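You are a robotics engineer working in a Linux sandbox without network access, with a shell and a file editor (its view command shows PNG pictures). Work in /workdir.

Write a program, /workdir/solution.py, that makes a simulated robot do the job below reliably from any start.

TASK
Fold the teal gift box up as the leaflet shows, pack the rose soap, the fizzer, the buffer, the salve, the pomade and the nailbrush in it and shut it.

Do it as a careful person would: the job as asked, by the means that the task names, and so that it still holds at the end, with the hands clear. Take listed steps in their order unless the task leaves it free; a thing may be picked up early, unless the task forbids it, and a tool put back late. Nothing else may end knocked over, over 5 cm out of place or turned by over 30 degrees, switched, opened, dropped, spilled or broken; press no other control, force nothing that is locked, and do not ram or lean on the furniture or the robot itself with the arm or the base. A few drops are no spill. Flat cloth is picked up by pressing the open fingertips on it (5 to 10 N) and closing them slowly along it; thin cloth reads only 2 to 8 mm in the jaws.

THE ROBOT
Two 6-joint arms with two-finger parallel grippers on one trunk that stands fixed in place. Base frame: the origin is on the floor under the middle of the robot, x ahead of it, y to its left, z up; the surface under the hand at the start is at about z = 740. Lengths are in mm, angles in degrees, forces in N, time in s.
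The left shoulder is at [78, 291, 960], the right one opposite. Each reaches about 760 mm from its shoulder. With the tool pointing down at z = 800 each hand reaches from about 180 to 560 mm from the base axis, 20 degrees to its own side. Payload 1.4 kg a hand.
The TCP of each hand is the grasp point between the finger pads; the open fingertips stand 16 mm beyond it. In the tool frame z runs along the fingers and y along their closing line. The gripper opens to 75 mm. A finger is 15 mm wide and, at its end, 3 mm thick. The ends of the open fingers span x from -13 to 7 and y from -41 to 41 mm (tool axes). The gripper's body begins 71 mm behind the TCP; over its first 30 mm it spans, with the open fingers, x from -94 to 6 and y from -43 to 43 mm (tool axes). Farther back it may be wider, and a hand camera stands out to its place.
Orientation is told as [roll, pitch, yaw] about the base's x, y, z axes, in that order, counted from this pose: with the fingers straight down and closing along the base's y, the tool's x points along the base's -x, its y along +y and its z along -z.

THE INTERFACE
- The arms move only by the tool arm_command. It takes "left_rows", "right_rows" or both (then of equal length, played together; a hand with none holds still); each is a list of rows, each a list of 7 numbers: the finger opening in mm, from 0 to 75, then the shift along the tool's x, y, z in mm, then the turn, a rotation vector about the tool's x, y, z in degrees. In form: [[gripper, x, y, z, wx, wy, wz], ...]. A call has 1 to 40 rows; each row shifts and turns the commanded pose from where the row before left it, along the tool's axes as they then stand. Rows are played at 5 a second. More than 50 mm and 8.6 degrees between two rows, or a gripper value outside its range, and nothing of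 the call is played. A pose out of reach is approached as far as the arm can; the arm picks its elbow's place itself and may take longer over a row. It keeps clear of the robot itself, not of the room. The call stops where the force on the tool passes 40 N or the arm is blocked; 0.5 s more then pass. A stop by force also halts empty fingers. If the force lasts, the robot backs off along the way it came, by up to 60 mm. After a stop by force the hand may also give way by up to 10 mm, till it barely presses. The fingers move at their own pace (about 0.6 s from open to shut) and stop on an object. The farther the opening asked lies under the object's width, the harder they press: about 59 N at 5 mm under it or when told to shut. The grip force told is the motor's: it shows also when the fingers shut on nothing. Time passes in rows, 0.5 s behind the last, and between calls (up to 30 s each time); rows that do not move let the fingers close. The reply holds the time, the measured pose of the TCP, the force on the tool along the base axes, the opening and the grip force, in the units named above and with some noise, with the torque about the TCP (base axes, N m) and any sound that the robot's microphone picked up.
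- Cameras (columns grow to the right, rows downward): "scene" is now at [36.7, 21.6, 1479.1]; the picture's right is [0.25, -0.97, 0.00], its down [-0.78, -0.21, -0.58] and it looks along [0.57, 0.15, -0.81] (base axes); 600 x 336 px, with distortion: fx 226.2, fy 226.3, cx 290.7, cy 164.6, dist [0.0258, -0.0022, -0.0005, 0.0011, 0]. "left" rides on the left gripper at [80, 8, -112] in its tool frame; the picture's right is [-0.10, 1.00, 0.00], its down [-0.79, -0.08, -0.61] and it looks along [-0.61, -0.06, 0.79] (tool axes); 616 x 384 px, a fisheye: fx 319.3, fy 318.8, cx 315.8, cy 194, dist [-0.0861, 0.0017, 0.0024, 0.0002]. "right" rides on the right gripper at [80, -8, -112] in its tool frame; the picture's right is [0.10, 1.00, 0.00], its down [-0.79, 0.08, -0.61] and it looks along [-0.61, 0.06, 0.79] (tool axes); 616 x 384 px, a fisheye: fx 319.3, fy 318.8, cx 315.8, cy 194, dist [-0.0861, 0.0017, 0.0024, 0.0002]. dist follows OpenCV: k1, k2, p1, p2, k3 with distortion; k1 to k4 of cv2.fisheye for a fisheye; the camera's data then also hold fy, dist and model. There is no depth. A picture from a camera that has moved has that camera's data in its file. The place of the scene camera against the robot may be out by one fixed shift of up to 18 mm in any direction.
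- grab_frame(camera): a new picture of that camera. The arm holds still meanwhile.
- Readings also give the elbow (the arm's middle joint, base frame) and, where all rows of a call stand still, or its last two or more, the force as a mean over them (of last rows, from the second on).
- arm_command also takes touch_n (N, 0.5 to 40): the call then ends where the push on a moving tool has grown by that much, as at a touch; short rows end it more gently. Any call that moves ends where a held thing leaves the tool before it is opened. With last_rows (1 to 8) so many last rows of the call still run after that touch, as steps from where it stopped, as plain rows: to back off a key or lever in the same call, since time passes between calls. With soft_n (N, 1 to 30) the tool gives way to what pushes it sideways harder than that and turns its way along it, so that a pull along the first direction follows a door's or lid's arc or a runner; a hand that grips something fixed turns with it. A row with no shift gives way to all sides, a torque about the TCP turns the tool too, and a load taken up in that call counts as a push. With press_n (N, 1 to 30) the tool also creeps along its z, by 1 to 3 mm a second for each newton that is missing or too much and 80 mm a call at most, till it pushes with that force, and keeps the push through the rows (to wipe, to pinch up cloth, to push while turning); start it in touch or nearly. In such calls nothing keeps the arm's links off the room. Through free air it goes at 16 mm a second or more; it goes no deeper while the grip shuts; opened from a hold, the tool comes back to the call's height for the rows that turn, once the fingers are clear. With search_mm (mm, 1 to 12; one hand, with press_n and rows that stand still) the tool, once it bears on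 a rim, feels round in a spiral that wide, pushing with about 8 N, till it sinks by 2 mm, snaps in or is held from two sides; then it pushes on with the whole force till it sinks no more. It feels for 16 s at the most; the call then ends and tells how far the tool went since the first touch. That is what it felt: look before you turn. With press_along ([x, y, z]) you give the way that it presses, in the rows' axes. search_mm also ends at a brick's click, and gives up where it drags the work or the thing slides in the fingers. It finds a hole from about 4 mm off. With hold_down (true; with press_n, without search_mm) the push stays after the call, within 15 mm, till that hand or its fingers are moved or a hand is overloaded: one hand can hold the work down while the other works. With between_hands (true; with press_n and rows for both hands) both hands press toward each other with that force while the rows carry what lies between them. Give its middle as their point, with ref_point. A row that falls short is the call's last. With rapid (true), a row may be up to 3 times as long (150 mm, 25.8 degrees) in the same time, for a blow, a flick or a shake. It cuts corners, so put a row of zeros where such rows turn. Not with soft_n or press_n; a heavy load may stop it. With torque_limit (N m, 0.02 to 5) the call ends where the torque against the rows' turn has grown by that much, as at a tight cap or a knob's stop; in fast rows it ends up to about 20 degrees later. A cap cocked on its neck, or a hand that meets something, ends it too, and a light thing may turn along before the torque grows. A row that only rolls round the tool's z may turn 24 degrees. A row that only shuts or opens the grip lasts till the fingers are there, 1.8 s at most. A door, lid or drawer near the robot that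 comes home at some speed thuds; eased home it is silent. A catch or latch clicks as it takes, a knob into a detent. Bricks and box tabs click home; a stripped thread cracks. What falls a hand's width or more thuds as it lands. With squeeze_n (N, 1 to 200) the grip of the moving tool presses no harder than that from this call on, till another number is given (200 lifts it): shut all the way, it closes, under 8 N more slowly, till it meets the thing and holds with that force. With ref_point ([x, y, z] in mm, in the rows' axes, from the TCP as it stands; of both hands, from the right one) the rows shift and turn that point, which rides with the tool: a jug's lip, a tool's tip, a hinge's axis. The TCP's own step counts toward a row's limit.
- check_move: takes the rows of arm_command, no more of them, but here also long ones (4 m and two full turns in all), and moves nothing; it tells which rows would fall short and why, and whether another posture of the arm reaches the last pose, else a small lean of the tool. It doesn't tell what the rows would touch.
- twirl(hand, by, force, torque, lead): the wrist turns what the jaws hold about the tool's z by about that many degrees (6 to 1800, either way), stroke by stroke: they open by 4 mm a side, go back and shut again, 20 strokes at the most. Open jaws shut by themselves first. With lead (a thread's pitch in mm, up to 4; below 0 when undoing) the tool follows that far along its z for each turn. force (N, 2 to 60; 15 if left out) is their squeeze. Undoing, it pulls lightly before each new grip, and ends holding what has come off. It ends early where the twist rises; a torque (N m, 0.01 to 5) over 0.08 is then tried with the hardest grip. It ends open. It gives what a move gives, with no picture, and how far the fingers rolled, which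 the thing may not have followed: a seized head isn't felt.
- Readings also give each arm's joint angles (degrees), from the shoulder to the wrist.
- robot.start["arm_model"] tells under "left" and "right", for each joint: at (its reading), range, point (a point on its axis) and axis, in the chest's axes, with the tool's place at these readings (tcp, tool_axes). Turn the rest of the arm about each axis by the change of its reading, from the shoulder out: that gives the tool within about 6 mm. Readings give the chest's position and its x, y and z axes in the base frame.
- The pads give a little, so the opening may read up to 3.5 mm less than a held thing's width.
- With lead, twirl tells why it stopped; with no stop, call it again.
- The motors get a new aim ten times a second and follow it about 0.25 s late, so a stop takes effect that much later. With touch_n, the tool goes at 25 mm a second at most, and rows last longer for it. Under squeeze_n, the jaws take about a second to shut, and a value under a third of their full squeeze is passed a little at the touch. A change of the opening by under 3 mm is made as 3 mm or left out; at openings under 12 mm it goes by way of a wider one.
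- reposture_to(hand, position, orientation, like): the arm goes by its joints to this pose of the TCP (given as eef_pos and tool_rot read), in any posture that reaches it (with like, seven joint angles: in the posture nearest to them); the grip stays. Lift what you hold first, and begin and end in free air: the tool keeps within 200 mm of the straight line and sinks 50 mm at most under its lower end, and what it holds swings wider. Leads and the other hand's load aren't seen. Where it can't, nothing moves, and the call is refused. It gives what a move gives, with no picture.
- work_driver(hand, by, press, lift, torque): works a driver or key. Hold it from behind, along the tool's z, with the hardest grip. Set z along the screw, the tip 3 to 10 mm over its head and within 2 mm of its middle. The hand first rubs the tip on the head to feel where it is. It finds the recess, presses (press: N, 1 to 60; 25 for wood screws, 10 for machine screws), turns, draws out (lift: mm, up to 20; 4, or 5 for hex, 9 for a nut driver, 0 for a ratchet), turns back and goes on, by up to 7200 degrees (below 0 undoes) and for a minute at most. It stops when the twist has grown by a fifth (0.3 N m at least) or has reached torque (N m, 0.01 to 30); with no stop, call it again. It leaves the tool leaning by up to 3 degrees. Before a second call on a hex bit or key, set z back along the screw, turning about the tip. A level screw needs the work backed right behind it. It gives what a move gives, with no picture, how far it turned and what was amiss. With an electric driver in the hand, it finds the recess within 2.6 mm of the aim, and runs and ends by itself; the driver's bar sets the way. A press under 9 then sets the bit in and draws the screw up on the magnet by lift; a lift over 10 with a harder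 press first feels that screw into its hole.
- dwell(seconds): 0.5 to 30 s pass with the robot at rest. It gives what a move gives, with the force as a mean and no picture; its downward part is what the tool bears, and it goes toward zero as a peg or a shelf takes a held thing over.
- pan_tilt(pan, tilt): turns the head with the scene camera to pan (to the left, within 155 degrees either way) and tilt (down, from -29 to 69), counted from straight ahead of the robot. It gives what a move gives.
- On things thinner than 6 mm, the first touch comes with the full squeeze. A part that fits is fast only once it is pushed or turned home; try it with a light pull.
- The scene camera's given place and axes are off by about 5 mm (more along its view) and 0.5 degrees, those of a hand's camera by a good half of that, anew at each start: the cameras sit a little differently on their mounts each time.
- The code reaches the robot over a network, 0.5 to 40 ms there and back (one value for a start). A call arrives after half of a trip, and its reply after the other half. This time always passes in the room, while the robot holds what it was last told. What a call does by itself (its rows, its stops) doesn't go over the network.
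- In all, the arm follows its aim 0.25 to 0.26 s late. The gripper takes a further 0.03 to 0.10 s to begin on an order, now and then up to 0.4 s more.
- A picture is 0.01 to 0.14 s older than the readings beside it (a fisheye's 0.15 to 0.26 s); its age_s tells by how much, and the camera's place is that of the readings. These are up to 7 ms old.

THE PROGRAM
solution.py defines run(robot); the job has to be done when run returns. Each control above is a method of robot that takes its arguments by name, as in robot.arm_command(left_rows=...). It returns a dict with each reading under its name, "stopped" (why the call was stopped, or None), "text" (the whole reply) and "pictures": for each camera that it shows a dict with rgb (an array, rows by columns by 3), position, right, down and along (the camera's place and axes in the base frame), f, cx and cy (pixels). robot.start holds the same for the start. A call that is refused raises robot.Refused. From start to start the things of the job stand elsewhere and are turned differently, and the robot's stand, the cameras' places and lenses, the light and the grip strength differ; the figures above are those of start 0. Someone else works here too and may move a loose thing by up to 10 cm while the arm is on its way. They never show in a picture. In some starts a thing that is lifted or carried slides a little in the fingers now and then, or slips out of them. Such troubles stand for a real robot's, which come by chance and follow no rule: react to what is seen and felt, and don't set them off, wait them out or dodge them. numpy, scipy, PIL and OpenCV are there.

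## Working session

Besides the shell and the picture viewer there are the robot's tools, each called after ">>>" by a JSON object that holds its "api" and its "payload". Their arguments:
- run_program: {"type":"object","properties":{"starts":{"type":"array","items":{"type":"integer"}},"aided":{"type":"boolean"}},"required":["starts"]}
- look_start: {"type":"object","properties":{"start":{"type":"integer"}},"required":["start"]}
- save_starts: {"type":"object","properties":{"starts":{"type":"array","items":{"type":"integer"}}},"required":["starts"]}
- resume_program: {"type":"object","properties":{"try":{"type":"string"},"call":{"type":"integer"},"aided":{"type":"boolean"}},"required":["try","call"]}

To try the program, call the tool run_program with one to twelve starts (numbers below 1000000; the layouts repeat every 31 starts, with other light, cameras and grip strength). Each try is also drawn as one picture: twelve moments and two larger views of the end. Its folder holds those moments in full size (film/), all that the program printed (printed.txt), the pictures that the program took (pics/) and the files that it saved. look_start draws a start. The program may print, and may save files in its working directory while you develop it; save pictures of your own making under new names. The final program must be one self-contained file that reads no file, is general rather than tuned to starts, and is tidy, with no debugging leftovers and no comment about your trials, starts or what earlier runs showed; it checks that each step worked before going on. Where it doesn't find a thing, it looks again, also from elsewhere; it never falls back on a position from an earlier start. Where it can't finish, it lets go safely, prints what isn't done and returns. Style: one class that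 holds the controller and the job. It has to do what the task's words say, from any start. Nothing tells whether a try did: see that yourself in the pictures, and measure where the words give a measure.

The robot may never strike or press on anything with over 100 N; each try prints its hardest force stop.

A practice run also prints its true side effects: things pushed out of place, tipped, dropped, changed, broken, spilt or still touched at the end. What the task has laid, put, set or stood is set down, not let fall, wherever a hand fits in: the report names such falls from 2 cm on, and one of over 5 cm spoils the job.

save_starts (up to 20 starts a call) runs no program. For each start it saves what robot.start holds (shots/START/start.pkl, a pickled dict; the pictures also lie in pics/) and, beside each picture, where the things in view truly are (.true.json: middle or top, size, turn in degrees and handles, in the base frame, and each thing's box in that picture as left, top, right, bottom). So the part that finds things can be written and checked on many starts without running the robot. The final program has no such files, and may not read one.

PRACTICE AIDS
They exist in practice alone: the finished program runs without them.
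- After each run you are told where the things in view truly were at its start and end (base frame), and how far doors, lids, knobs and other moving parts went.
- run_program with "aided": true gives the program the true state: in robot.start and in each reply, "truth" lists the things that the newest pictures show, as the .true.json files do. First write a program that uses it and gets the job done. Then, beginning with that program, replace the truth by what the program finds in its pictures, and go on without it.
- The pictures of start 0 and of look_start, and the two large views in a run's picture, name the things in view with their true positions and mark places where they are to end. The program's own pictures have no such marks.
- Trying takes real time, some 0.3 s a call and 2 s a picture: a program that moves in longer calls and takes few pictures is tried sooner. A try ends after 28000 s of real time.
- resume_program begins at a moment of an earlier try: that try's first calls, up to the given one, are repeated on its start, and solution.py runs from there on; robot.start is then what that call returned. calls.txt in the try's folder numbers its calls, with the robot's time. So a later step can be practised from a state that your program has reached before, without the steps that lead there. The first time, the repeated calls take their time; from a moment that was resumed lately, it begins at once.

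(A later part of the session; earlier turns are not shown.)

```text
truly, parts that move: teal gift box left front ear turns from 90 (shut) to 0 (open) degrees: -0 at the start, -8.7 to 143.7 on the way, 89.6 at the end; teal gift box left side turns from 90 (shut) to 0 (open) degrees: 0 at the start, 0 to 138.9 on the way, 89.2 at the end; teal gift box front wall turns from 90 (shut) to 0 (open) degrees: -0 at the start, -1.3 to 91.9 on the way, 89.4 at the end; teal gift box wall top turns from 90 (shut) to 0 (open) degrees: -0 at the start, -0.5 to 88.9 on the way, 86.9 at the end; teal gift box lid turns from 90 (shut) to 0 (open) degrees: -0 at the start, -0.6 to 93.9 on the way, 93.9 at the end; teal gift box lid flap turns from 90 (shut) to 0 (open) degrees: 0 at the start, 0 to 102.7 on the way, 85.8 at the end; teal gift box inner wall turns from 90 (shut) to 0 (open) degrees: -0 at the start, -0 to 126.9 on the way, 92.2 at the end; teal gift box left lid wing turns from 90 (shut) to 0 (open) degrees: 0 at the start, 0 to 166 on the way, 92.1 at the end
DONE

start 34: the program ran to its end; ended at 2101 s after 1100 calls; force stops 0; side effects: none; picture: runs/089_start34/film.png
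truly, at the start (base frame, mm): teal gift box middle [457.0, -39.0, 741.0], turned 1.0 degrees; rose soap middle [442.0, -327.0, 750.0], turned -135.0 degrees; teal gift box inside top [457.0, -37.0, 743.0], turned 1.0 degrees; fizzer middle [333.0, -246.0, 750.0], turned -84.0 degrees; buffer middle [387.0, 479.0, 750.0], turned 117.0 degrees; salve middle [661.0, 78.0, 749.0], turned -34.0 degrees; pomade middle [304.0, 354.0, 749.0], turned 120.0 degrees; nailbrush middle [409.0, 345.0, 750.0], turned -128.0 degrees; teal gift box left front ear middle [339.0, -149.0, 741.0], turned to -0.0 degrees (shut 90.0, open 0.0); teal gift box left side middle [336.0, -42.0, 741.0], turned to 0.0 degrees (shut 90.0, open 0.0); teal gift box front wall middle [460.0, -145.0, 741.0], turned to -0.0 degrees (shut 90.0, open 0.0); teal gift box left lid wing middle [341.0, 169.0, 741.0], turned to 0.0 degrees (shut 90.0, open 0.0); teal gift box wall top middle [460.0, -173.0, 741.0], turned to -0.0 degrees (shut 90.0, open 0.0); teal gift box inner wall middle [461.0, -200.0, 741.0], turned to 0.0 degrees (shut 90.0, open 0.0); teal gift box left back ear middle [333.0, 64.0, 741.0], turned to 0.0 degrees (shut 90.0, open 0.0); teal gift box lid flap middle [449.0, 265.0, 741.0], turned to 0.0 degrees (shut 90.0, open 0.0)
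truly, at the end (base frame, mm): teal gift box middle [390.0, -87.0, 741.0], turned 0.0 degrees; teal gift box inside top [390.0, -86.0, 743.0], turned 0.0 degrees; buffer middle [446.0, -63.0, 753.0], turned -90.0 degrees; salve middle [334.0, -126.0, 752.0], turned -5.0 degrees; pomade middle [389.0, -55.0, 752.0], turned 180.0 degrees; nailbrush middle [335.0, -64.0, 753.0], turned 90.0 degrees; teal gift box left front ear middle [323.0, -166.0, 766.0], turned to 89.6 degrees (shut 90.0, open 0.0); teal gift box wall top middle [391.0, -166.0, 791.0], turned to 86.5 degrees (shut 90.0, open 0.0); teal gift box front wall middle [391.0, -169.0, 766.0], turned to 89.4 degrees (shut 90.0, open 0.0); teal gift box inner wall middle [391.0, -162.0, 767.0], turned to 92.6 degrees (shut 90.0, open 0.0); teal gift box lid flap middle [391.0, -157.0, 767.0], turned to 85.9 degrees (shut 90.0, open 0.0)
truly, parts that move: teal gift box left front ear turns from 90 (shut) to 0 (open) degrees: -0 at the start, -3.2 to 146.8 on the way, 89.6 at the end; teal gift box left side turns from 90 (shut) to 0 (open) degrees: 0 at the start, 0 to 136.4 on the way, 89.2 at the end; teal gift box front wall turns from 90 (shut) to 0 (open) degrees: -0 at the start, -0.7 to 92.4 on the way, 89.4 at the end; teal gift box left lid wing turns from 90 (shut) to 0 (open) degrees: 0 at the start, 0 to 162.1 on the way, 92.1 at the end; teal gift box wall top turns from 90 (shut) to 0 (open) degrees: -0 at the start, -0.5 to 88.7 on the way, 86.5 at the end; teal gift box inner wall turns from 90 (shut) to 0 (open) degrees: 0 at the start, 0 to 126.1 on the way, 92.6 at the end; teal gift box left back ear turns from 90 (shut) to 0 (open) degrees: 0 at the start, -3.1 to 172 on the way, 89.5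 at the end; teal gift box lid flap turns from 90 (shut) to 0 (open) degrees: 0 at the start, 0 to 102.7 on the way, 85.9 at the end
DONE

start 42: the program ran to its end; ended at 487 s after 306 calls; force stops 0; side effects: none; picture: runs/089_start42/film.png
truly, at the start (base frame, mm): teal gift box middle [423.0, -20.0, 741.0], turned 1.0 degrees; rose soap middle [379.0, -350.0, 750.0], turned 11.0 degrees; teal gift box inside top [423.0, -19.0, 743.0], turned 1.0 degrees; fizzer middle [521.0, -285.0, 750.0], turned -5.0 degrees; buffer middle [522.0, 473.0, 750.0], turned -28.0 degrees; salve middle [588.0, -413.0, 749.0], turned 2.0 degrees; pomade middle [288.0, 306.0, 749.0], turned -44.0 degrees; nailbrush middle [656.0, 193.0, 750.0], turned 163.0 degrees; teal gift box left front ear middle [304.0, -130.0, 741.0], turned to -0.0 degrees (shut 90.0, open 0.0); teal gift box inner wall middle [427.0, -182.0, 741.0], turned to -0.0 degrees (shut 90.0, open 0.0); teal gift box wall top middle [426.0, -154.0, 741.0], turned to -0.0 degrees (shut 90.0, open 0.0); teal gift box front wall middle [425.0, -127.0, 741.0], turned to -0.0 degrees (shut 90.0, open 0.0); teal gift box left side middle [302.0, -23.0, 741.0], turned to 0.0 degrees (shut 90.0, open 0.0); teal gift box right front ear middle [546.0, -125.0, 741.0], turned to -0.0 degrees (shut 90.0, open 0.0); teal gift box right side middle [544.0, -18.0, 741.0], turned to 0.0 degrees (shut 90.0, open 0.0); teal gift box left back ear middle [300.0, 83.0, 741.0], turned to 0.0 degrees (shut 90.0, open 0.0)
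truly, at the end (base frame, mm): teal gift box middle [380.0, -52.0, 742.0], turned 0.0 degrees; rose soap middle [379.0, -350.0, 750.0], turned 11.0 degrees; teal gift box inside top [380.0, -50.0, 743.0], turned 0.0 degrees; fizzer middle [521.0, -285.0, 750.0], turned -5.0 degrees; buffer middle [522.0, 473.0, 750.0], turned -28.0 degrees; salve middle [437.0, -280.0, 749.0], turned 2.0 degrees; pomade middle [539.0, 324.0, 749.0], turned 10.0 degrees; nailbrush middle [460.0, 373.0, 750.0], turned -150.0 degrees; teal gift box lid flap middle [377.0, 252.0, 742.0], turned to 0.0 degrees (shut 90.0, open 0.0); teal gift box left lid wing middle [267.0, 158.0, 742.0], turned to 0.0 degrees (shut 90.0, open 0.0); teal gift box inner wall middle [381.0, -214.0, 742.0], turned to -0.0 degrees (shut 90.0, open 0.0); teal gift box lid middle [378.0, 155.0, 741.0], turned to 0.0 degrees (shut 90.0, open 0.0); teal gift box wall top middle [380.0, -186.0, 742.0], turned to -0.0 degrees (shut 90.0, open 0.0); teal gift box left front ear middle [259.0, -160.0, 742.0], turned to 0.0 degrees (shut 90.0, open 0.0)
truly, parts that move: teal gift box left front ear turns from 90 (shut) to 0 (open) degrees: -0 at the start, -0 to -0 on the way, 0 at the end; teal gift box inner wall turns from 90 (shut) to 0 (open) degrees: -0 at the start, -0 to -0 on the way, -0 at the end; teal gift box wall top turns from 90 (shut) to 0 (open) degrees: -0 at the start, -0 to -0 on the way, -0 at the end; teal gift box front wall turns from 90 (shut) to 0 (open) degrees: -0 at the start, -0 to -0 on the way, 0 at the end; teal gift box left side turns from 90 (shut) to 0 (open) degrees: 0 at the start, 0 to 0 on the way, 0 at the end; teal gift box right front ear turns from 90 (shut) to 0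 (open) degrees: -0 at the start, -0 to -0 on the way, -0 at the end; teal gift box right side turns from 90 (shut) to 0 (open) degrees: 0 at the start, 0 to 0 on the way, 0 at the end; teal gift box left back ear turns from 90 (shut) to 0 (open) degrees: 0 at the start, 0 to 0 on the way, 0 at the end
FAILED in far_wall 306 AssertionError('gave up') 95 inspect: the pomade is not where ; 213 plan_pinch: the far wall is out of r; 224 plan_pinch: the far wall is out of r; 235 plan_pinch: the far wall is out of r; 246 plan_pinch: the far wall is out of r; 257 plan_pinch: the far wall is out of r; 268 plan_pinch: the far wall is out of r; 279 plan_pinch: the far wall is out of r

start 45: the program ran to its end; ended at 2152 s after 1136 calls; force stops 0; side effects: none; picture: runs/089_start45/film.png
truly, at the start (base frame, mm): teal gift box middle [429.0, -81.0, 741.0], turned 1.0 degrees; rose soap middle [385.0, -423.0, 750.0], turned 63.0 degrees; teal gift box inside top [429.0, -79.0, 743.0], turned 1.0 degrees; fizzer middle [559.0, -481.0, 750.0], turned 73.0 degrees; buffer middle [626.0, 115.0, 750.0], turned 73.0 degrees; salve middle [372.0, -505.0, 749.0], turned 54.0 degrees; pomade middle [696.0, 252.0, 749.0], turned 81.0 degrees; nailbrush middle [463.0, 329.0, 750.0], turned 66.0 degrees; teal gift box lid flap middle [424.0, 223.0, 741.0], turned to 0.0 degrees (shut 90.0, open 0.0); teal gift box left lid wing middle [315.0, 128.0, 741.0], turned to 0.0 degrees (shut 90.0, open 0.0); teal gift box lid middle [425.0, 126.0, 741.0], turned to 0.0 degrees (shut 90.0, open 0.0); teal gift box left front ear middle [310.0, -190.0, 741.0], turned to -0.0 degrees (shut 90.0, open 0.0); teal gift box inner wall middle [432.0, -242.0,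 741.0], turned to -0.0 degrees (shut 90.0, open 0.0); teal gift box wall top middle [432.0, -215.0, 741.0], turned to -0.0 degrees (shut 90.0, open 0.0)
truly, at the end (base frame, mm): teal gift box middle [395.0, -74.0, 741.0], turned -1.0 degrees; teal gift box inside top [395.0, -73.0, 743.0], turned -1.0 degrees; buffer middle [450.0, -46.0, 753.0], turned 90.0 degrees; pomade middle [394.0, -42.0, 752.0], turned -9.0 degrees; nailbrush middle [337.0, -46.0, 753.0], turned -91.0 degrees; teal gift box left front ear middle [327.0, -152.0, 766.0], turned to 89.6 degrees (shut 90.0, open 0.0); teal gift box wall top middle [394.0, -153.0, 791.0], turned to 89.1 degrees (shut 90.0, open 0.0); teal gift box front wall middle [394.0, -156.0, 766.0], turned to 89.4 degrees (shut 90.0, open 0.0); teal gift box inner wall middle [394.0, -149.0, 767.0], turned to 90.0 degrees (shut 90.0, open 0.0); teal gift box lid flap middle [394.0, -144.0, 767.0], turned to 86.0 degrees (shut 90.0, open 0.0)
truly, parts that move: teal gift box lid flap turns from 90 (shut) to 0 (open) degrees: 0 at the start, 0 to 103.6 on the way, 86 at the end; teal gift box left lid wing turns from 90 (shut) to 0 (open) degrees: 0 at the start, 0 to 163.9 on the way, 89.5 at the end; teal gift box lid turns from 90 (shut) to 0 (open) degrees: 0 at the start, -0.6 to 93.7 on the way, 93.7 at the end; teal gift box left front ear turns from 90 (shut) to 0 (open) degrees: -0 at the start, -9.1 to 146 on the way, 89.6 at the end; teal gift box inner wall turns from 90 (shut) to 0 (open) degrees: -0 at the start, -0 to 126.8 on the way, 90 at the end; teal gift box wall top turns from 90 (shut) to 0 (open) degrees: -0 at the start, -0.7 to 90.6 on the way, 89.1 at the end; teal gift box front wall turns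 from 90 (shut) to 0 (open) degrees: -0 at the start, -0.2 to 92.9 on the way, 89.4 at the end; teal gift box back wall turns from 90 (shut) to 0 (open) degrees: -0 at the start, -0.4 to 90.6 on the way, 87.5 at the end
DONE 948 check_hold: the nailbrush is not hel

start 50: the program ran to its end; ended at 2218 s after 1166 calls; force stops 0; side effects: none; picture: runs/089_start50/film.png
truly, at the start (base frame, mm): teal gift box middle [457.0, 46.0, 741.0], turned -23.0 degrees; rose soap middle [461.0, -223.0, 750.0], turned -71.0 degrees; teal gift box inside top [458.0, 48.0, 743.0], turned -23.0 degrees; fizzer middle [375.0, -377.0, 750.0], turned -44.0 degrees; buffer middle [455.0, 397.0, 750.0], turned 101.0 degrees; salve middle [564.0, -352.0, 749.0], turned -27.0 degrees; pomade middle [366.0, 260.0, 749.0], turned -80.0 degrees; nailbrush middle [332.0, 400.0, 750.0], turned 63.0 degrees; teal gift box left side middle [345.0, 94.0, 741.0], turned to 0.0 degrees (shut 90.0, open 0.0); teal gift box left back ear middle [387.0, 191.0, 741.0], turned to 0.0 degrees (shut 90.0, open 0.0); teal gift box left front ear middle [304.0, -6.0, 741.0], turned to -0.0 degrees (shut 90.0, open 0.0); teal gift box left lid wing middle [437.0, 283.0, 741.0], turned to 0.0 degrees (shut 90.0, open 0.0); teal gift box back wall middle [498.0, 144.0, 741.0], turned to -0.0 degrees (shut 90.0, open 0.0); teal gift box front wall middle [416.0, -52.0, 741.0], turned to -0.0 degrees (shut 90.0, open 0.0); teal gift box wall top middle [405.0, -77.0, 741.0], turned to -0.0 degrees (shut 90.0, open 0.0); teal gift box lid middle [538.0, 237.0, 741.0], turned to 0.0 degrees (shut 90.0, open 0.0)
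truly, at the end (base frame, mm): teal gift box middle [388.0, -85.0, 741.0], turned 0.0 degrees; buffer middle [441.0, -62.0, 753.0], turned -90.0 degrees; pomade middle [385.0, -57.0, 752.0], turned -136.0 degrees; nailbrush middle [329.0, -59.0, 753.0], turned -90.0 degrees; teal gift box left front ear middle [321.0, -164.0, 766.0], turned to 89.6 degrees (shut 90.0, open 0.0); teal gift box wall top middle [388.0, -164.0, 791.0], turned to 88.1 degrees (shut 90.0, open 0.0); teal gift box front wall middle [388.0, -167.0, 766.0], turned to 89.4 degrees (shut 90.0, open 0.0); teal gift box inner wall middle [388.0, -160.0, 767.0], turned to 91.0 degrees (shut 90.0, open 0.0)
truly, parts that move: teal gift box left side turns from 90 (shut) to 0 (open) degrees: 0 at the start, 0 to 139.6 on the way, 89.2 at the end; teal gift box left back ear turns from 90 (shut) to 0 (open) degrees: 0 at the start, -10.4 to 172 on the way, 89.5 at the end; teal gift box left front ear turns from 90 (shut) to 0 (open) degrees: -0 at the start, -10.5 to 147.2 on the way, 89.6 at the end; teal gift box left lid wing turns from 90 (shut) to 0 (open) degrees: 0 at the start, 0 to 159.4 on the way, 90.1 at the end; teal gift box back wall turns from 90 (shut) to 0 (open) degrees: -0 at the start, -0.8 to 90.6 on the way, 87.6 at the end; teal gift box front wall turns from 90 (shut) to 0 (open) degrees: -0 at the start, -0.8 to 92.1 on the way, 89.4 at the end; teal gift box wall top turns from 90 (shut) to 0 (open) degrees: -0 at the start, -0.7 to 89.7 on the way, 88.1 at the end; teal gift box lid turns from 90 (shut) to 0 (open) degrees: 0 at the start, -0.6 to 94.6 on the way, 94.6 at the end
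DONE 954 check_hold: the nailbrush is not hel

start 53: the program ran to its end; ended at 2265 s after 1287 calls; force stops 0; side effects: none; picture: runs/089_start53/film.png
truly, at the start (base frame, mm): teal gift box middle [485.0, -43.0, 741.0], turned 24.0 degrees; rose soap middle [529.0, -315.0, 750.0], turned -180.0 degrees; teal gift box inside top [484.0, -41.0, 743.0], turned 24.0 degrees; fizzer middle [374.0, -251.0, 750.0], turned -115.0 degrees; buffer middle [338.0, 372.0, 750.0], turned 32.0 degrees; salve middle [656.0, -262.0, 749.0], turned 178.0 degrees; pomade middle [517.0, 337.0, 749.0], turned -15.0 degrees; nailbrush middle [629.0, 409.0, 750.0], turned 33.0 degrees; teal gift box left side middle [374.0, -93.0, 741.0], turned to 0.0 degrees (shut 90.0, open 0.0); teal gift box left back ear middle [331.0, 4.0, 741.0], turned to 0.0 degrees (shut 90.0, open 0.0); teal gift box left front ear middle [419.0, -191.0, 741.0], turned to -0.0 degrees (shut 90.0, open 0.0); teal gift box back wall middle [441.0, 54.0, 741.0], turned to -0.0 degrees (shut 90.0, open 0.0); teal gift box front wall middle [528.0, -140.0, 741.0], turned to -0.0 degrees (shut 90.0, open 0.0); teal gift box left lid wing middle [297.0, 103.0, 741.0], turned to 0.0 degrees (shut 90.0, open 0.0); teal gift box wall top middle [540.0, -165.0, 741.0], turned to -0.0 degrees (shut 90.0, open 0.0); teal gift box inner wall middle [551.0, -190.0, 741.0], turned to -0.0 degrees (shut 90.0, open 0.0)
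truly, at the end (base frame, mm): teal gift box middle [378.0, 1.0, 741.0], turned 0.0 degrees; rose soap middle [373.0, -28.0, 753.0], turned -91.0 degrees; teal gift box inside top [378.0, 3.0, 743.0], turned 0.0 degrees; fizzer middle [429.0, -33.0, 753.0], turned 0.0 degrees; buffer middle [431.0, 26.0, 753.0], turned -91.0 degrees; salve middle [319.0, -35.0, 752.0], turned -153.0 degrees; pomade middle [375.0, 29.0, 752.0], turned -106.0 degrees; nailbrush middle [463.0, 305.0, 750.0], turned -4.0 degrees; teal gift box lid flap middle [379.0, 259.0, 865.0], turned to 52.5 degrees (shut 90.0, open 0.0); teal gift box left lid wing middle [288.0, 184.0, 824.0], turned to 94.0 degrees (shut 90.0, open 0.0); teal gift box lid middle [378.0, 191.0, 806.0], turned to -0.6 degrees (shut 90.0, open 0.0); teal gift box right lid wing middle [470.0, 184.0, 824.0], turned to 90.4 degrees (shut 90.0, open 0.0)
truly, parts that move: teal gift box left side turns from 90 (shut) to 0 (open) degrees: 0 at the start, 0 to 134.3 on the way, 89 at the end; teal gift box left back ear turns from 90 (shut) to 0 (open) degrees: 0 at the start, -0.4 to 172 on the way, 91.6 at the end; teal gift box left front ear turns from 90 (shut) to 0 (open) degrees: -0 at the start, -0.5 to 144.5 on the way, 89.6 at the end; teal gift box back wall turns from 90 (shut) to 0 (open) degrees: -0 at the start, -3.2 to 90.6 on the way, 31.3 at the end; teal gift box front wall turns from 90 (shut) to 0 (open) degrees: -0 at the start, -1.3 to 92.9 on the way, 89.5 at the end; teal gift box left lid wing turns from 90 (shut) to 0 (open) degrees: 0 at the start, 0 to 164.5 on the way, 94 at the end; teal gift box wall top turns from 90 (shut) to 0 (open) degrees: -0 at the start, -0.5 to 89.3 on the way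, 81.8 at the end; teal gift box inner wall turns from 90 (shut) to 0 (open) degrees: -0 at the start, -0.1 to 124.2 on the way, 97.2 at the end
FAILED in pack 1287 AssertionError('gave up') 277 slide_blank: the blank does not slide; 1002 inspect: the nailbrush is not whe; 1121 check_hold: the nailbrush is not hel; 1144 find_items: the nailbrush cannot be ; 1167 find_items: the nailbrush cannot be ; 1190 find_items: the nailbrush cannot be ; 1213 find_items: the nailbrush cannot be ; 1236 find_items: the nailbrush cannot be
```

```bash
cd /workdir && ls && wc -l src/*.py
```

```text
af.py
al.py
bak_087
bak_088
build.py
cal31.pkl
calb0.pkl
calb13.pkl
calb31.pkl
calb4.pkl
dev
e0.py
e1.py
e2.py
e3_rise.py
e4.py
e5.py
e6.py
e7.py
ed.py
eg.py
eg2.py
ev.py
evc.py
fl.py
flatfit.py
fo.py
fs.py
hg.py
hg2.py
hg3.py
hg4.py
items_data.py
last.sh
lib.py
log.pkl
mk.sh
mock.py
mont.py
mx.py
pics
r9.py
rc.py
replay.py
ri.py
runs
shots
sight.pkl
solution.py
src
start0
sub.py
sv.py
t1.py
t10.py
t11.py
t12.py
t13.py
t14.py
t15.py
t16.py
t17.py
t18.py
t19.py
t2.py
t20.py
t21.py
t22.py
t2b.py
t3.py
t3b.py
t4.py
t5.py
t6.py
t7.py
t8.py
t9.py
tc.py
tr.py
v
v1.py
v2.py
v3.py
vf.py
vl.py
wr.py
x1.py
   487 src/a_head.py
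   121 src/a_items.py
   287 src/b_motion.py
   201 src/c_sight.py
   256 src/d_fold.py
   342 src/e_tray.py
   264 src/f_items.py
    70 src/g_job.py
   122 src/z_dev.py
  2150 total
```

```bash
cd /workdir && cat src/d_fold.py
```

```text
    # ----------------------------------------------------------------- folding

    def slant(self, hand, *spots):
        """Finger and camera directions, in the box frame, for work at some spots.

        The tool leans toward its shoulder, no more than it must.
        """
        out = place(self.box, np.mean(spots, 0)) - SHOULDER[hand]
        out = self.box[:3, :3].T @ unit(out * [1, 1, 0])
        slants = [(out * sin(lean) - EZ * cos(lean), -out) for lean in range(0, 45, 4)]
        spots = [spot + z * EZ for spot in spots for z in (0, 70)]
        return max(slants, key=lambda s: min(18, *(self.margin(hand, spot, *s) for spot in spots)))

    def hold(self, hand, spot, force, slant=None):
        """Press the box to the table with a fingertip."""
        spot = np.array([*spot, CARD])
        slant = slant or self.slant(hand, spot)
        self.hover(hand, spot + 75 * EZ, *slant, opening=0.0)
        self.look(hand)
        self.add_reach(hand, spot + 5 * EZ, *slant, step=10.0)
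        self.reach(hand, spot, *slant, push=-force * EZ, step=2.0)

    def withdraw(self, *hands):
        for hand in hands:
            self.lift(hand)
        self.park(*hands)

    def station(self, name):
        """The pose in which the box is within reach for a part of the work."""
        (x, inset, y), mirror = STATIONS[name], SIDE[self.lid_hand]
        x = max(x, self.table.edge + inset)
        return frame(np.diag([1.0, mirror, 1.0]), [x, y * mirror, TABLE])

    def slide_blank(self, station):
        """Slide the blank to a station, with a fingertip of each hand pressed on it."""
        spots = {self.front_hand: CARD * EZ - 25 * EY, self.lid_hand: CARD * EZ + 190 * EY}
        goal = self.station(station)
        for _ in range(6):
            self.find_box()
            start = self.box
            ways = {hand: place(goal, spot) - place(start, spot) for hand, spot in spots.items()}
            far = max(np.linalg.norm(way) for way in ways.values())
            if far < 12:
                return
            slants = {}
            for hand, spot in spots.items():
                slants[hand] = self.slant(hand, spot, spot + 1.2 * ways[hand] @ start[:3, :3])
                self.hover(hand, spot + 70 * EZ, *slants[hand], opening=0.0)
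            for hand, spot in spots.items():
                self.look(hand)
                self.reach(hand, spot + 4 * EZ, *slants[hand], step=10.0)
            for hand, spot in spots.items():
                self.add_reach(hand, spot, *slants[hand], push=-7 * EZ, step=1.6)
            self.play()
            twist = turn_vector(goal[:3, :3] @ start[:3, :3].T)
            for hand, spot in spots.items():
                first = self.pose(hand, q=self.arms[hand].goal)[0] - place(start, spot)
                pull = 4 * ways[hand] / max(np.linalg.norm(ways[hand]), 15)
                self.add_line(hand, push=pull * 0.99 - 7 * EZ)
                for t in np.linspace(0, 1.15 + 7 / far, int(far / 8) + 3)[1:]:
                    box = frame(turn(twist * t) @ start[:3, :3], (start + (goal - start) * t)[:3, 3])
                    self.add_line(hand, place(box, spot) + first)
            self.play()
            for hand in spots:
                self.add_line(hand, self.pose(hand)[0] + 3 * EZ, push=np.zeros(3))
            self.play()
            for hand in spots:
                self.lift(hand)
            self.box = goal
        raise RuntimeError("the blank does not slide into place")

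    @staticmethod
    def pinch_pose(plan, roll, gap, height=0.0, back=None):
        """One fingertip stands back from a crease; the other is rolled up about it."""
        outward, tilt = plan.panel.outward, plan.twist * max(roll - 10, 0)
        across = outward * cos(roll) + EZ * sin(roll)
        along = (outward * sin(roll) - EZ * cos(roll)) * cos(tilt) + plan.side * sin(tilt)
        height += CARD / 2 + 2 * sin(roll) + 4 * abs(sin(tilt))
        anchor = plan.spot - (back or plan.back) * outward + height * EZ
        return anchor, along, plan.side, -across * gap / 2

    @staticmethod
    def pinch_gap(plan, roll, angle):
        """The opening at which such a pinch holds its panel at an angle."""
        ahead = angle - roll
        if ahead < 90:
            return plan.back * cos(roll) + plan.panel.length * cos(ahead) + CARD / 2 * sin(ahead)
        return (CARD / 2 + plan.back * sin(angle) + CARD * cos(angle)) / sin(ahead)

    def elbow_room(self, hand, name, plan):
        """How far the opened hand stays from the other raised panels at the end of a pinch."""
        q = self.solve(hand, *self.box_pose(self.box, *self.pinch_pose(plan, plan.roll, 35)))
        if q is None:
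            return -99.0
        spheres = arm_spheres(hand, q, self.arms[hand].cal, 35)
        card = card_points(panel_frames(self.box, self.angles))
        others = EDGES.carried[EDGES.owners, CREASES.index(name)] == 0
        card = card[others & (card[:, 2] > TABLE + 10), None]
        return (np.linalg.norm(spheres[:, :3] - card, axis=2) - spheres[:, 3]).min(initial=10.0)

    def plan_pinch(self, hand, name, goal, liked=EZ):
        """The pinch, among places along a crease, in which the hand can roll farthest."""
        panel, angle = PANELS[name], max(self.angles[name], 0.0)
        tangent = np.cross(EZ, panel.outward)
        plans = []
        for shift, side, twist in product(range(-36, 37, 18), (tangent, -tangent), (0, -0.5, 0.5)):
            for roll in range(58 if angle < LOW else 46, 9, -4):
                plan = SimpleNamespace(panel=panel, angle=angle, side=side, twist=twist, roll=roll)
                plan.spot = panel.crease + shift * tangent
                plan.back, plan.goal, plan.limit = 5.0, roll + angle, goal
                if angle >= LOW:
                    back = (panel.length - 12) * sin(goal - roll) / sin(roll)
                    plan.back, plan.goal = min(back, 48.0, 68 - panel.length * cos(angle)), goal
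                poses = [ABOVE, (-6, 70, 8), (10, 70, 15), (roll, 70)]
                poses.append((roll, self.pinch_gap(plan, roll, plan.goal)))
                worst = min(self.margin(hand, *self.pinch_pose(plan, *pose)) for pose in poses)
                if worst > 2:
                    room = self.elbow_room(hand, name, plan)
                    plan.merit = roll + room + 0.1 * min(worst, 20) + 5 * side @ liked
                    plan.merit -= 0.02 * abs(shift) + 6 * abs(twist)
                    plans.append(plan)
                    if room > 8 or roll <= 46:
                        break
        if not plans:
            raise RuntimeError(f"the {name} is out of reach")
        return max(plans, key=lambda plan: plan.merit)

    def pinch(self, hand, plan):
        """Pin the card at a crease with one finger and fold the panel up with the other.

        Gives the angle that the panel was folded to.
        """
        pose, gap_at = partial(self.pinch_pose, plan), partial(self.pinch_gap, plan)
        width = gap_at(0, plan.angle)
        gap = min(75.0, width + 10)
        level, above = -np.degrees(plan.dip / gap), 8 + plan.panel.length * sin(plan.angle)
        self.add_reach(hand, *pose(level, gap, above), opening=gap, step=10.0)
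        self.reach(hand, *pose(level, gap, 7), step=10.0)
        self.settle(hand, 2.5)
        self.add_reach(hand, *pose(level, gap), push=-4.0 * EZ, step=1.2)
        self.reach(hand, *pose(level, gap), push=-20.0 * EZ, step=6.0)
        roll = self.pry(hand, plan) if plan.angle < LOW else self.bend_over(hand, plan, level)
        held = self.opening(hand)
        reached = min(np.arange(roll, 180.0), key=lambda angle: abs(gap_at(roll, angle) - held - 4))
        self.add_line(hand, push=-11.0 * EZ)
        for gap in np.linspace(held, 70, 8)[1:]:
            self.add_reach(hand, *pose(roll, gap), opening=gap, push=-5.0 * EZ * (gap < 70))
        self.add_reach(hand, *pose(max(roll - 10, 10), 70, 15))
        self.reach(hand, *pose(*ABOVE), opening=75.0)
        return 0.0 if plan.angle < 15 and held < width - 16 else reached

    def pry(self, hand, plan):
        """Take a low panel between its crease and its edge, and roll it up."""
        pose = partial(self.pinch_pose, plan)
        if plan.squeeze > 15:
            plan.back = 0.0  # so hard a squeeze draws the pinning fingertip into the crease
        width = self.pinch_gap(plan, 0, plan.angle)
        least = self.pinch_gap(plan, plan.roll, plan.limit) - 2 if plan.angle >= 15 else 0.0
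        asked, level = np.clip(least, width - 20, width - 8), -np.degrees(plan.dip / (width - 2))
        self.reach(hand, *pose(level, width - 2), opening=asked, squeeze=plan.squeeze)
        self.wait()
        for roll in np.minimum([2, 15, 30, 45, 60], plan.roll):
            squeeze = min(plan.squeeze, 15.0)
            self.reach(hand, *pose(roll, self.opening(hand) + 2), step=4.5, squeeze=squeeze)
            lost = plan.angle < 15 and self.opening(hand) < width - 15
            if roll == plan.roll or lost:
                return roll

    def bend_over(self, hand, plan, level):
        """Close the fingers while rolling, so that the outer one pushes a raised panel over."""
        closing = 8.0
        for roll in np.minimum([level, 3, 8, 14, 21, 28, 35, 42] + [50] * 6, plan.roll):
            gap = self.opening(hand)
            angle = plan.goal if roll == plan.roll else min(plan.goal, roll + 78)
            asked = max(gap - closing - 10, self.pinch_gap(plan, roll, angle) - 4)
            pose = self.pinch_pose(plan, roll, max(gap - closing, asked) + 2)
            self.reach(hand, *pose, opening=asked, push=-20.0 * EZ, step=4.0, squeeze=13.0)
            closing = np.clip(gap - self.opening(hand), 0, 8)
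            wedged = np.hypot(*self.reading[hand + "_force"][:2]) > 12
            if roll == plan.roll and (closing < 1 or wedged):
                break
        return roll

    def fold(self, hand, name, rest, limit, slack=4):
        """Fold a panel over, at most to limit, until it stays within slack of the angle rest."""
        side, misses, station = EZ, 0, self.box[:3, 3]
        for _ in range(12):
            angle = self.angles[name]
            goal = min(limit if angle > 50 else 125, 18 + rest / self.set_share)
            plan = self.plan_pinch(hand, name, goal, side)
            if side @ plan.side < 0.5:
                side = plan.side
                self.hover(hand, *self.pinch_pose(plan, *ABOVE), opening=75.0)
                self.look(hand, name)
                continue
            if angle > rest - slack:
                break
            if np.linalg.norm(self.box[:3, 3] - station) > 45:
                raise RuntimeError("the box has slid away")
            plan.dip, plan.squeeze = PRIES[misses % len(PRIES)] if angle < 8 else (1.6, 24.0)
            reached = self.pinch(hand, plan)
            self.angles[name] = max(angle, (reached - 18) * self.set_share)
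            self.look(hand, name)
            if reached > goal - 6 and angle >= LOW:
                self.set_share = float(np.clip(self.angles[name] / (goal - 18), 0.5, 0.9))
            misses += self.angles[name] < angle + 3
            if self.angles[name] > rest - slack or goal == limit < reached + 8:
                break
        if self.angles[name] < rest - 20:
            raise RuntimeError(f"the {name} does not stay up")

    def fold_side_wall(self, name):
        self.slide_blank(name)
        self.fold(self.front_hand, name, 84, 143, slack=8)

    def ear_pose(self, name, angle, height=0.0):
        """The fingers stand astride an ear, which is turned to an angle."""
        panel = PANELS[name]
        wall = (self.angles[panel.parent] + 86) / 2
        T = panel_frames(np.eye(4), {**self.angles, name: angle, panel.parent: wall})[name]
        way = np.sign(panel.crease[0])
        side = way * (panel.outward * cos(max(angle, 20)) - way * EX * sin(max(angle, 20)))
        top = place(T, [144 * way, *panel.crease[1:]] + 38 * panel.outward)
        return top + height * EZ, -EZ, side, 19 * EZ - 6 * side

    def fold_ear(self, hand, name):
        """Turn an ear in between the nearly shut fingers, which spares the wall that bears it."""
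        pose = partial(self.ear_pose, name)
        self.hover(hand, *pose(30, 40), opening=60.0)
        self.look(hand, name)
        for goal in (147, 152, 156):
            angle = max(self.angles[name], 0.0)
            if angle > 62:
                return
            self.add_reach(hand, *pose(angle, 25), opening=70.0)
            self.reach(hand, *pose(angle), step=8.0)
            self.settle(hand, 5.0)
            self.grip(hand, 5.0)
            for now in np.linspace(angle, goal, 16):
                self.add_reach(hand, *pose(now))
            self.play()
            for now in np.linspace(goal, 75, 8):
                self.add_reach(hand, *pose(now), opening=5.0 if now > 115 else 18.0)
            self.reach(hand, *pose(75, 45), opening=50.0, step=8.0)
            self.angles[name] = 72.0
            self.look(hand, name)
        raise RuntimeError(f"the {name} does not stay in")

    def fold_ears(self):
        self.slide_blank("ears")
        for end, hand, y in (("front", self.front_hand, 200), ("back", self.lid_hand, -160)):
            self.hold(OTHER[hand], (0, y), 12.0)
            for side in ("far", "near"):
                self.fold_ear(hand, f"{side} {end} ear")
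            self.withdraw(*SIDE)
```

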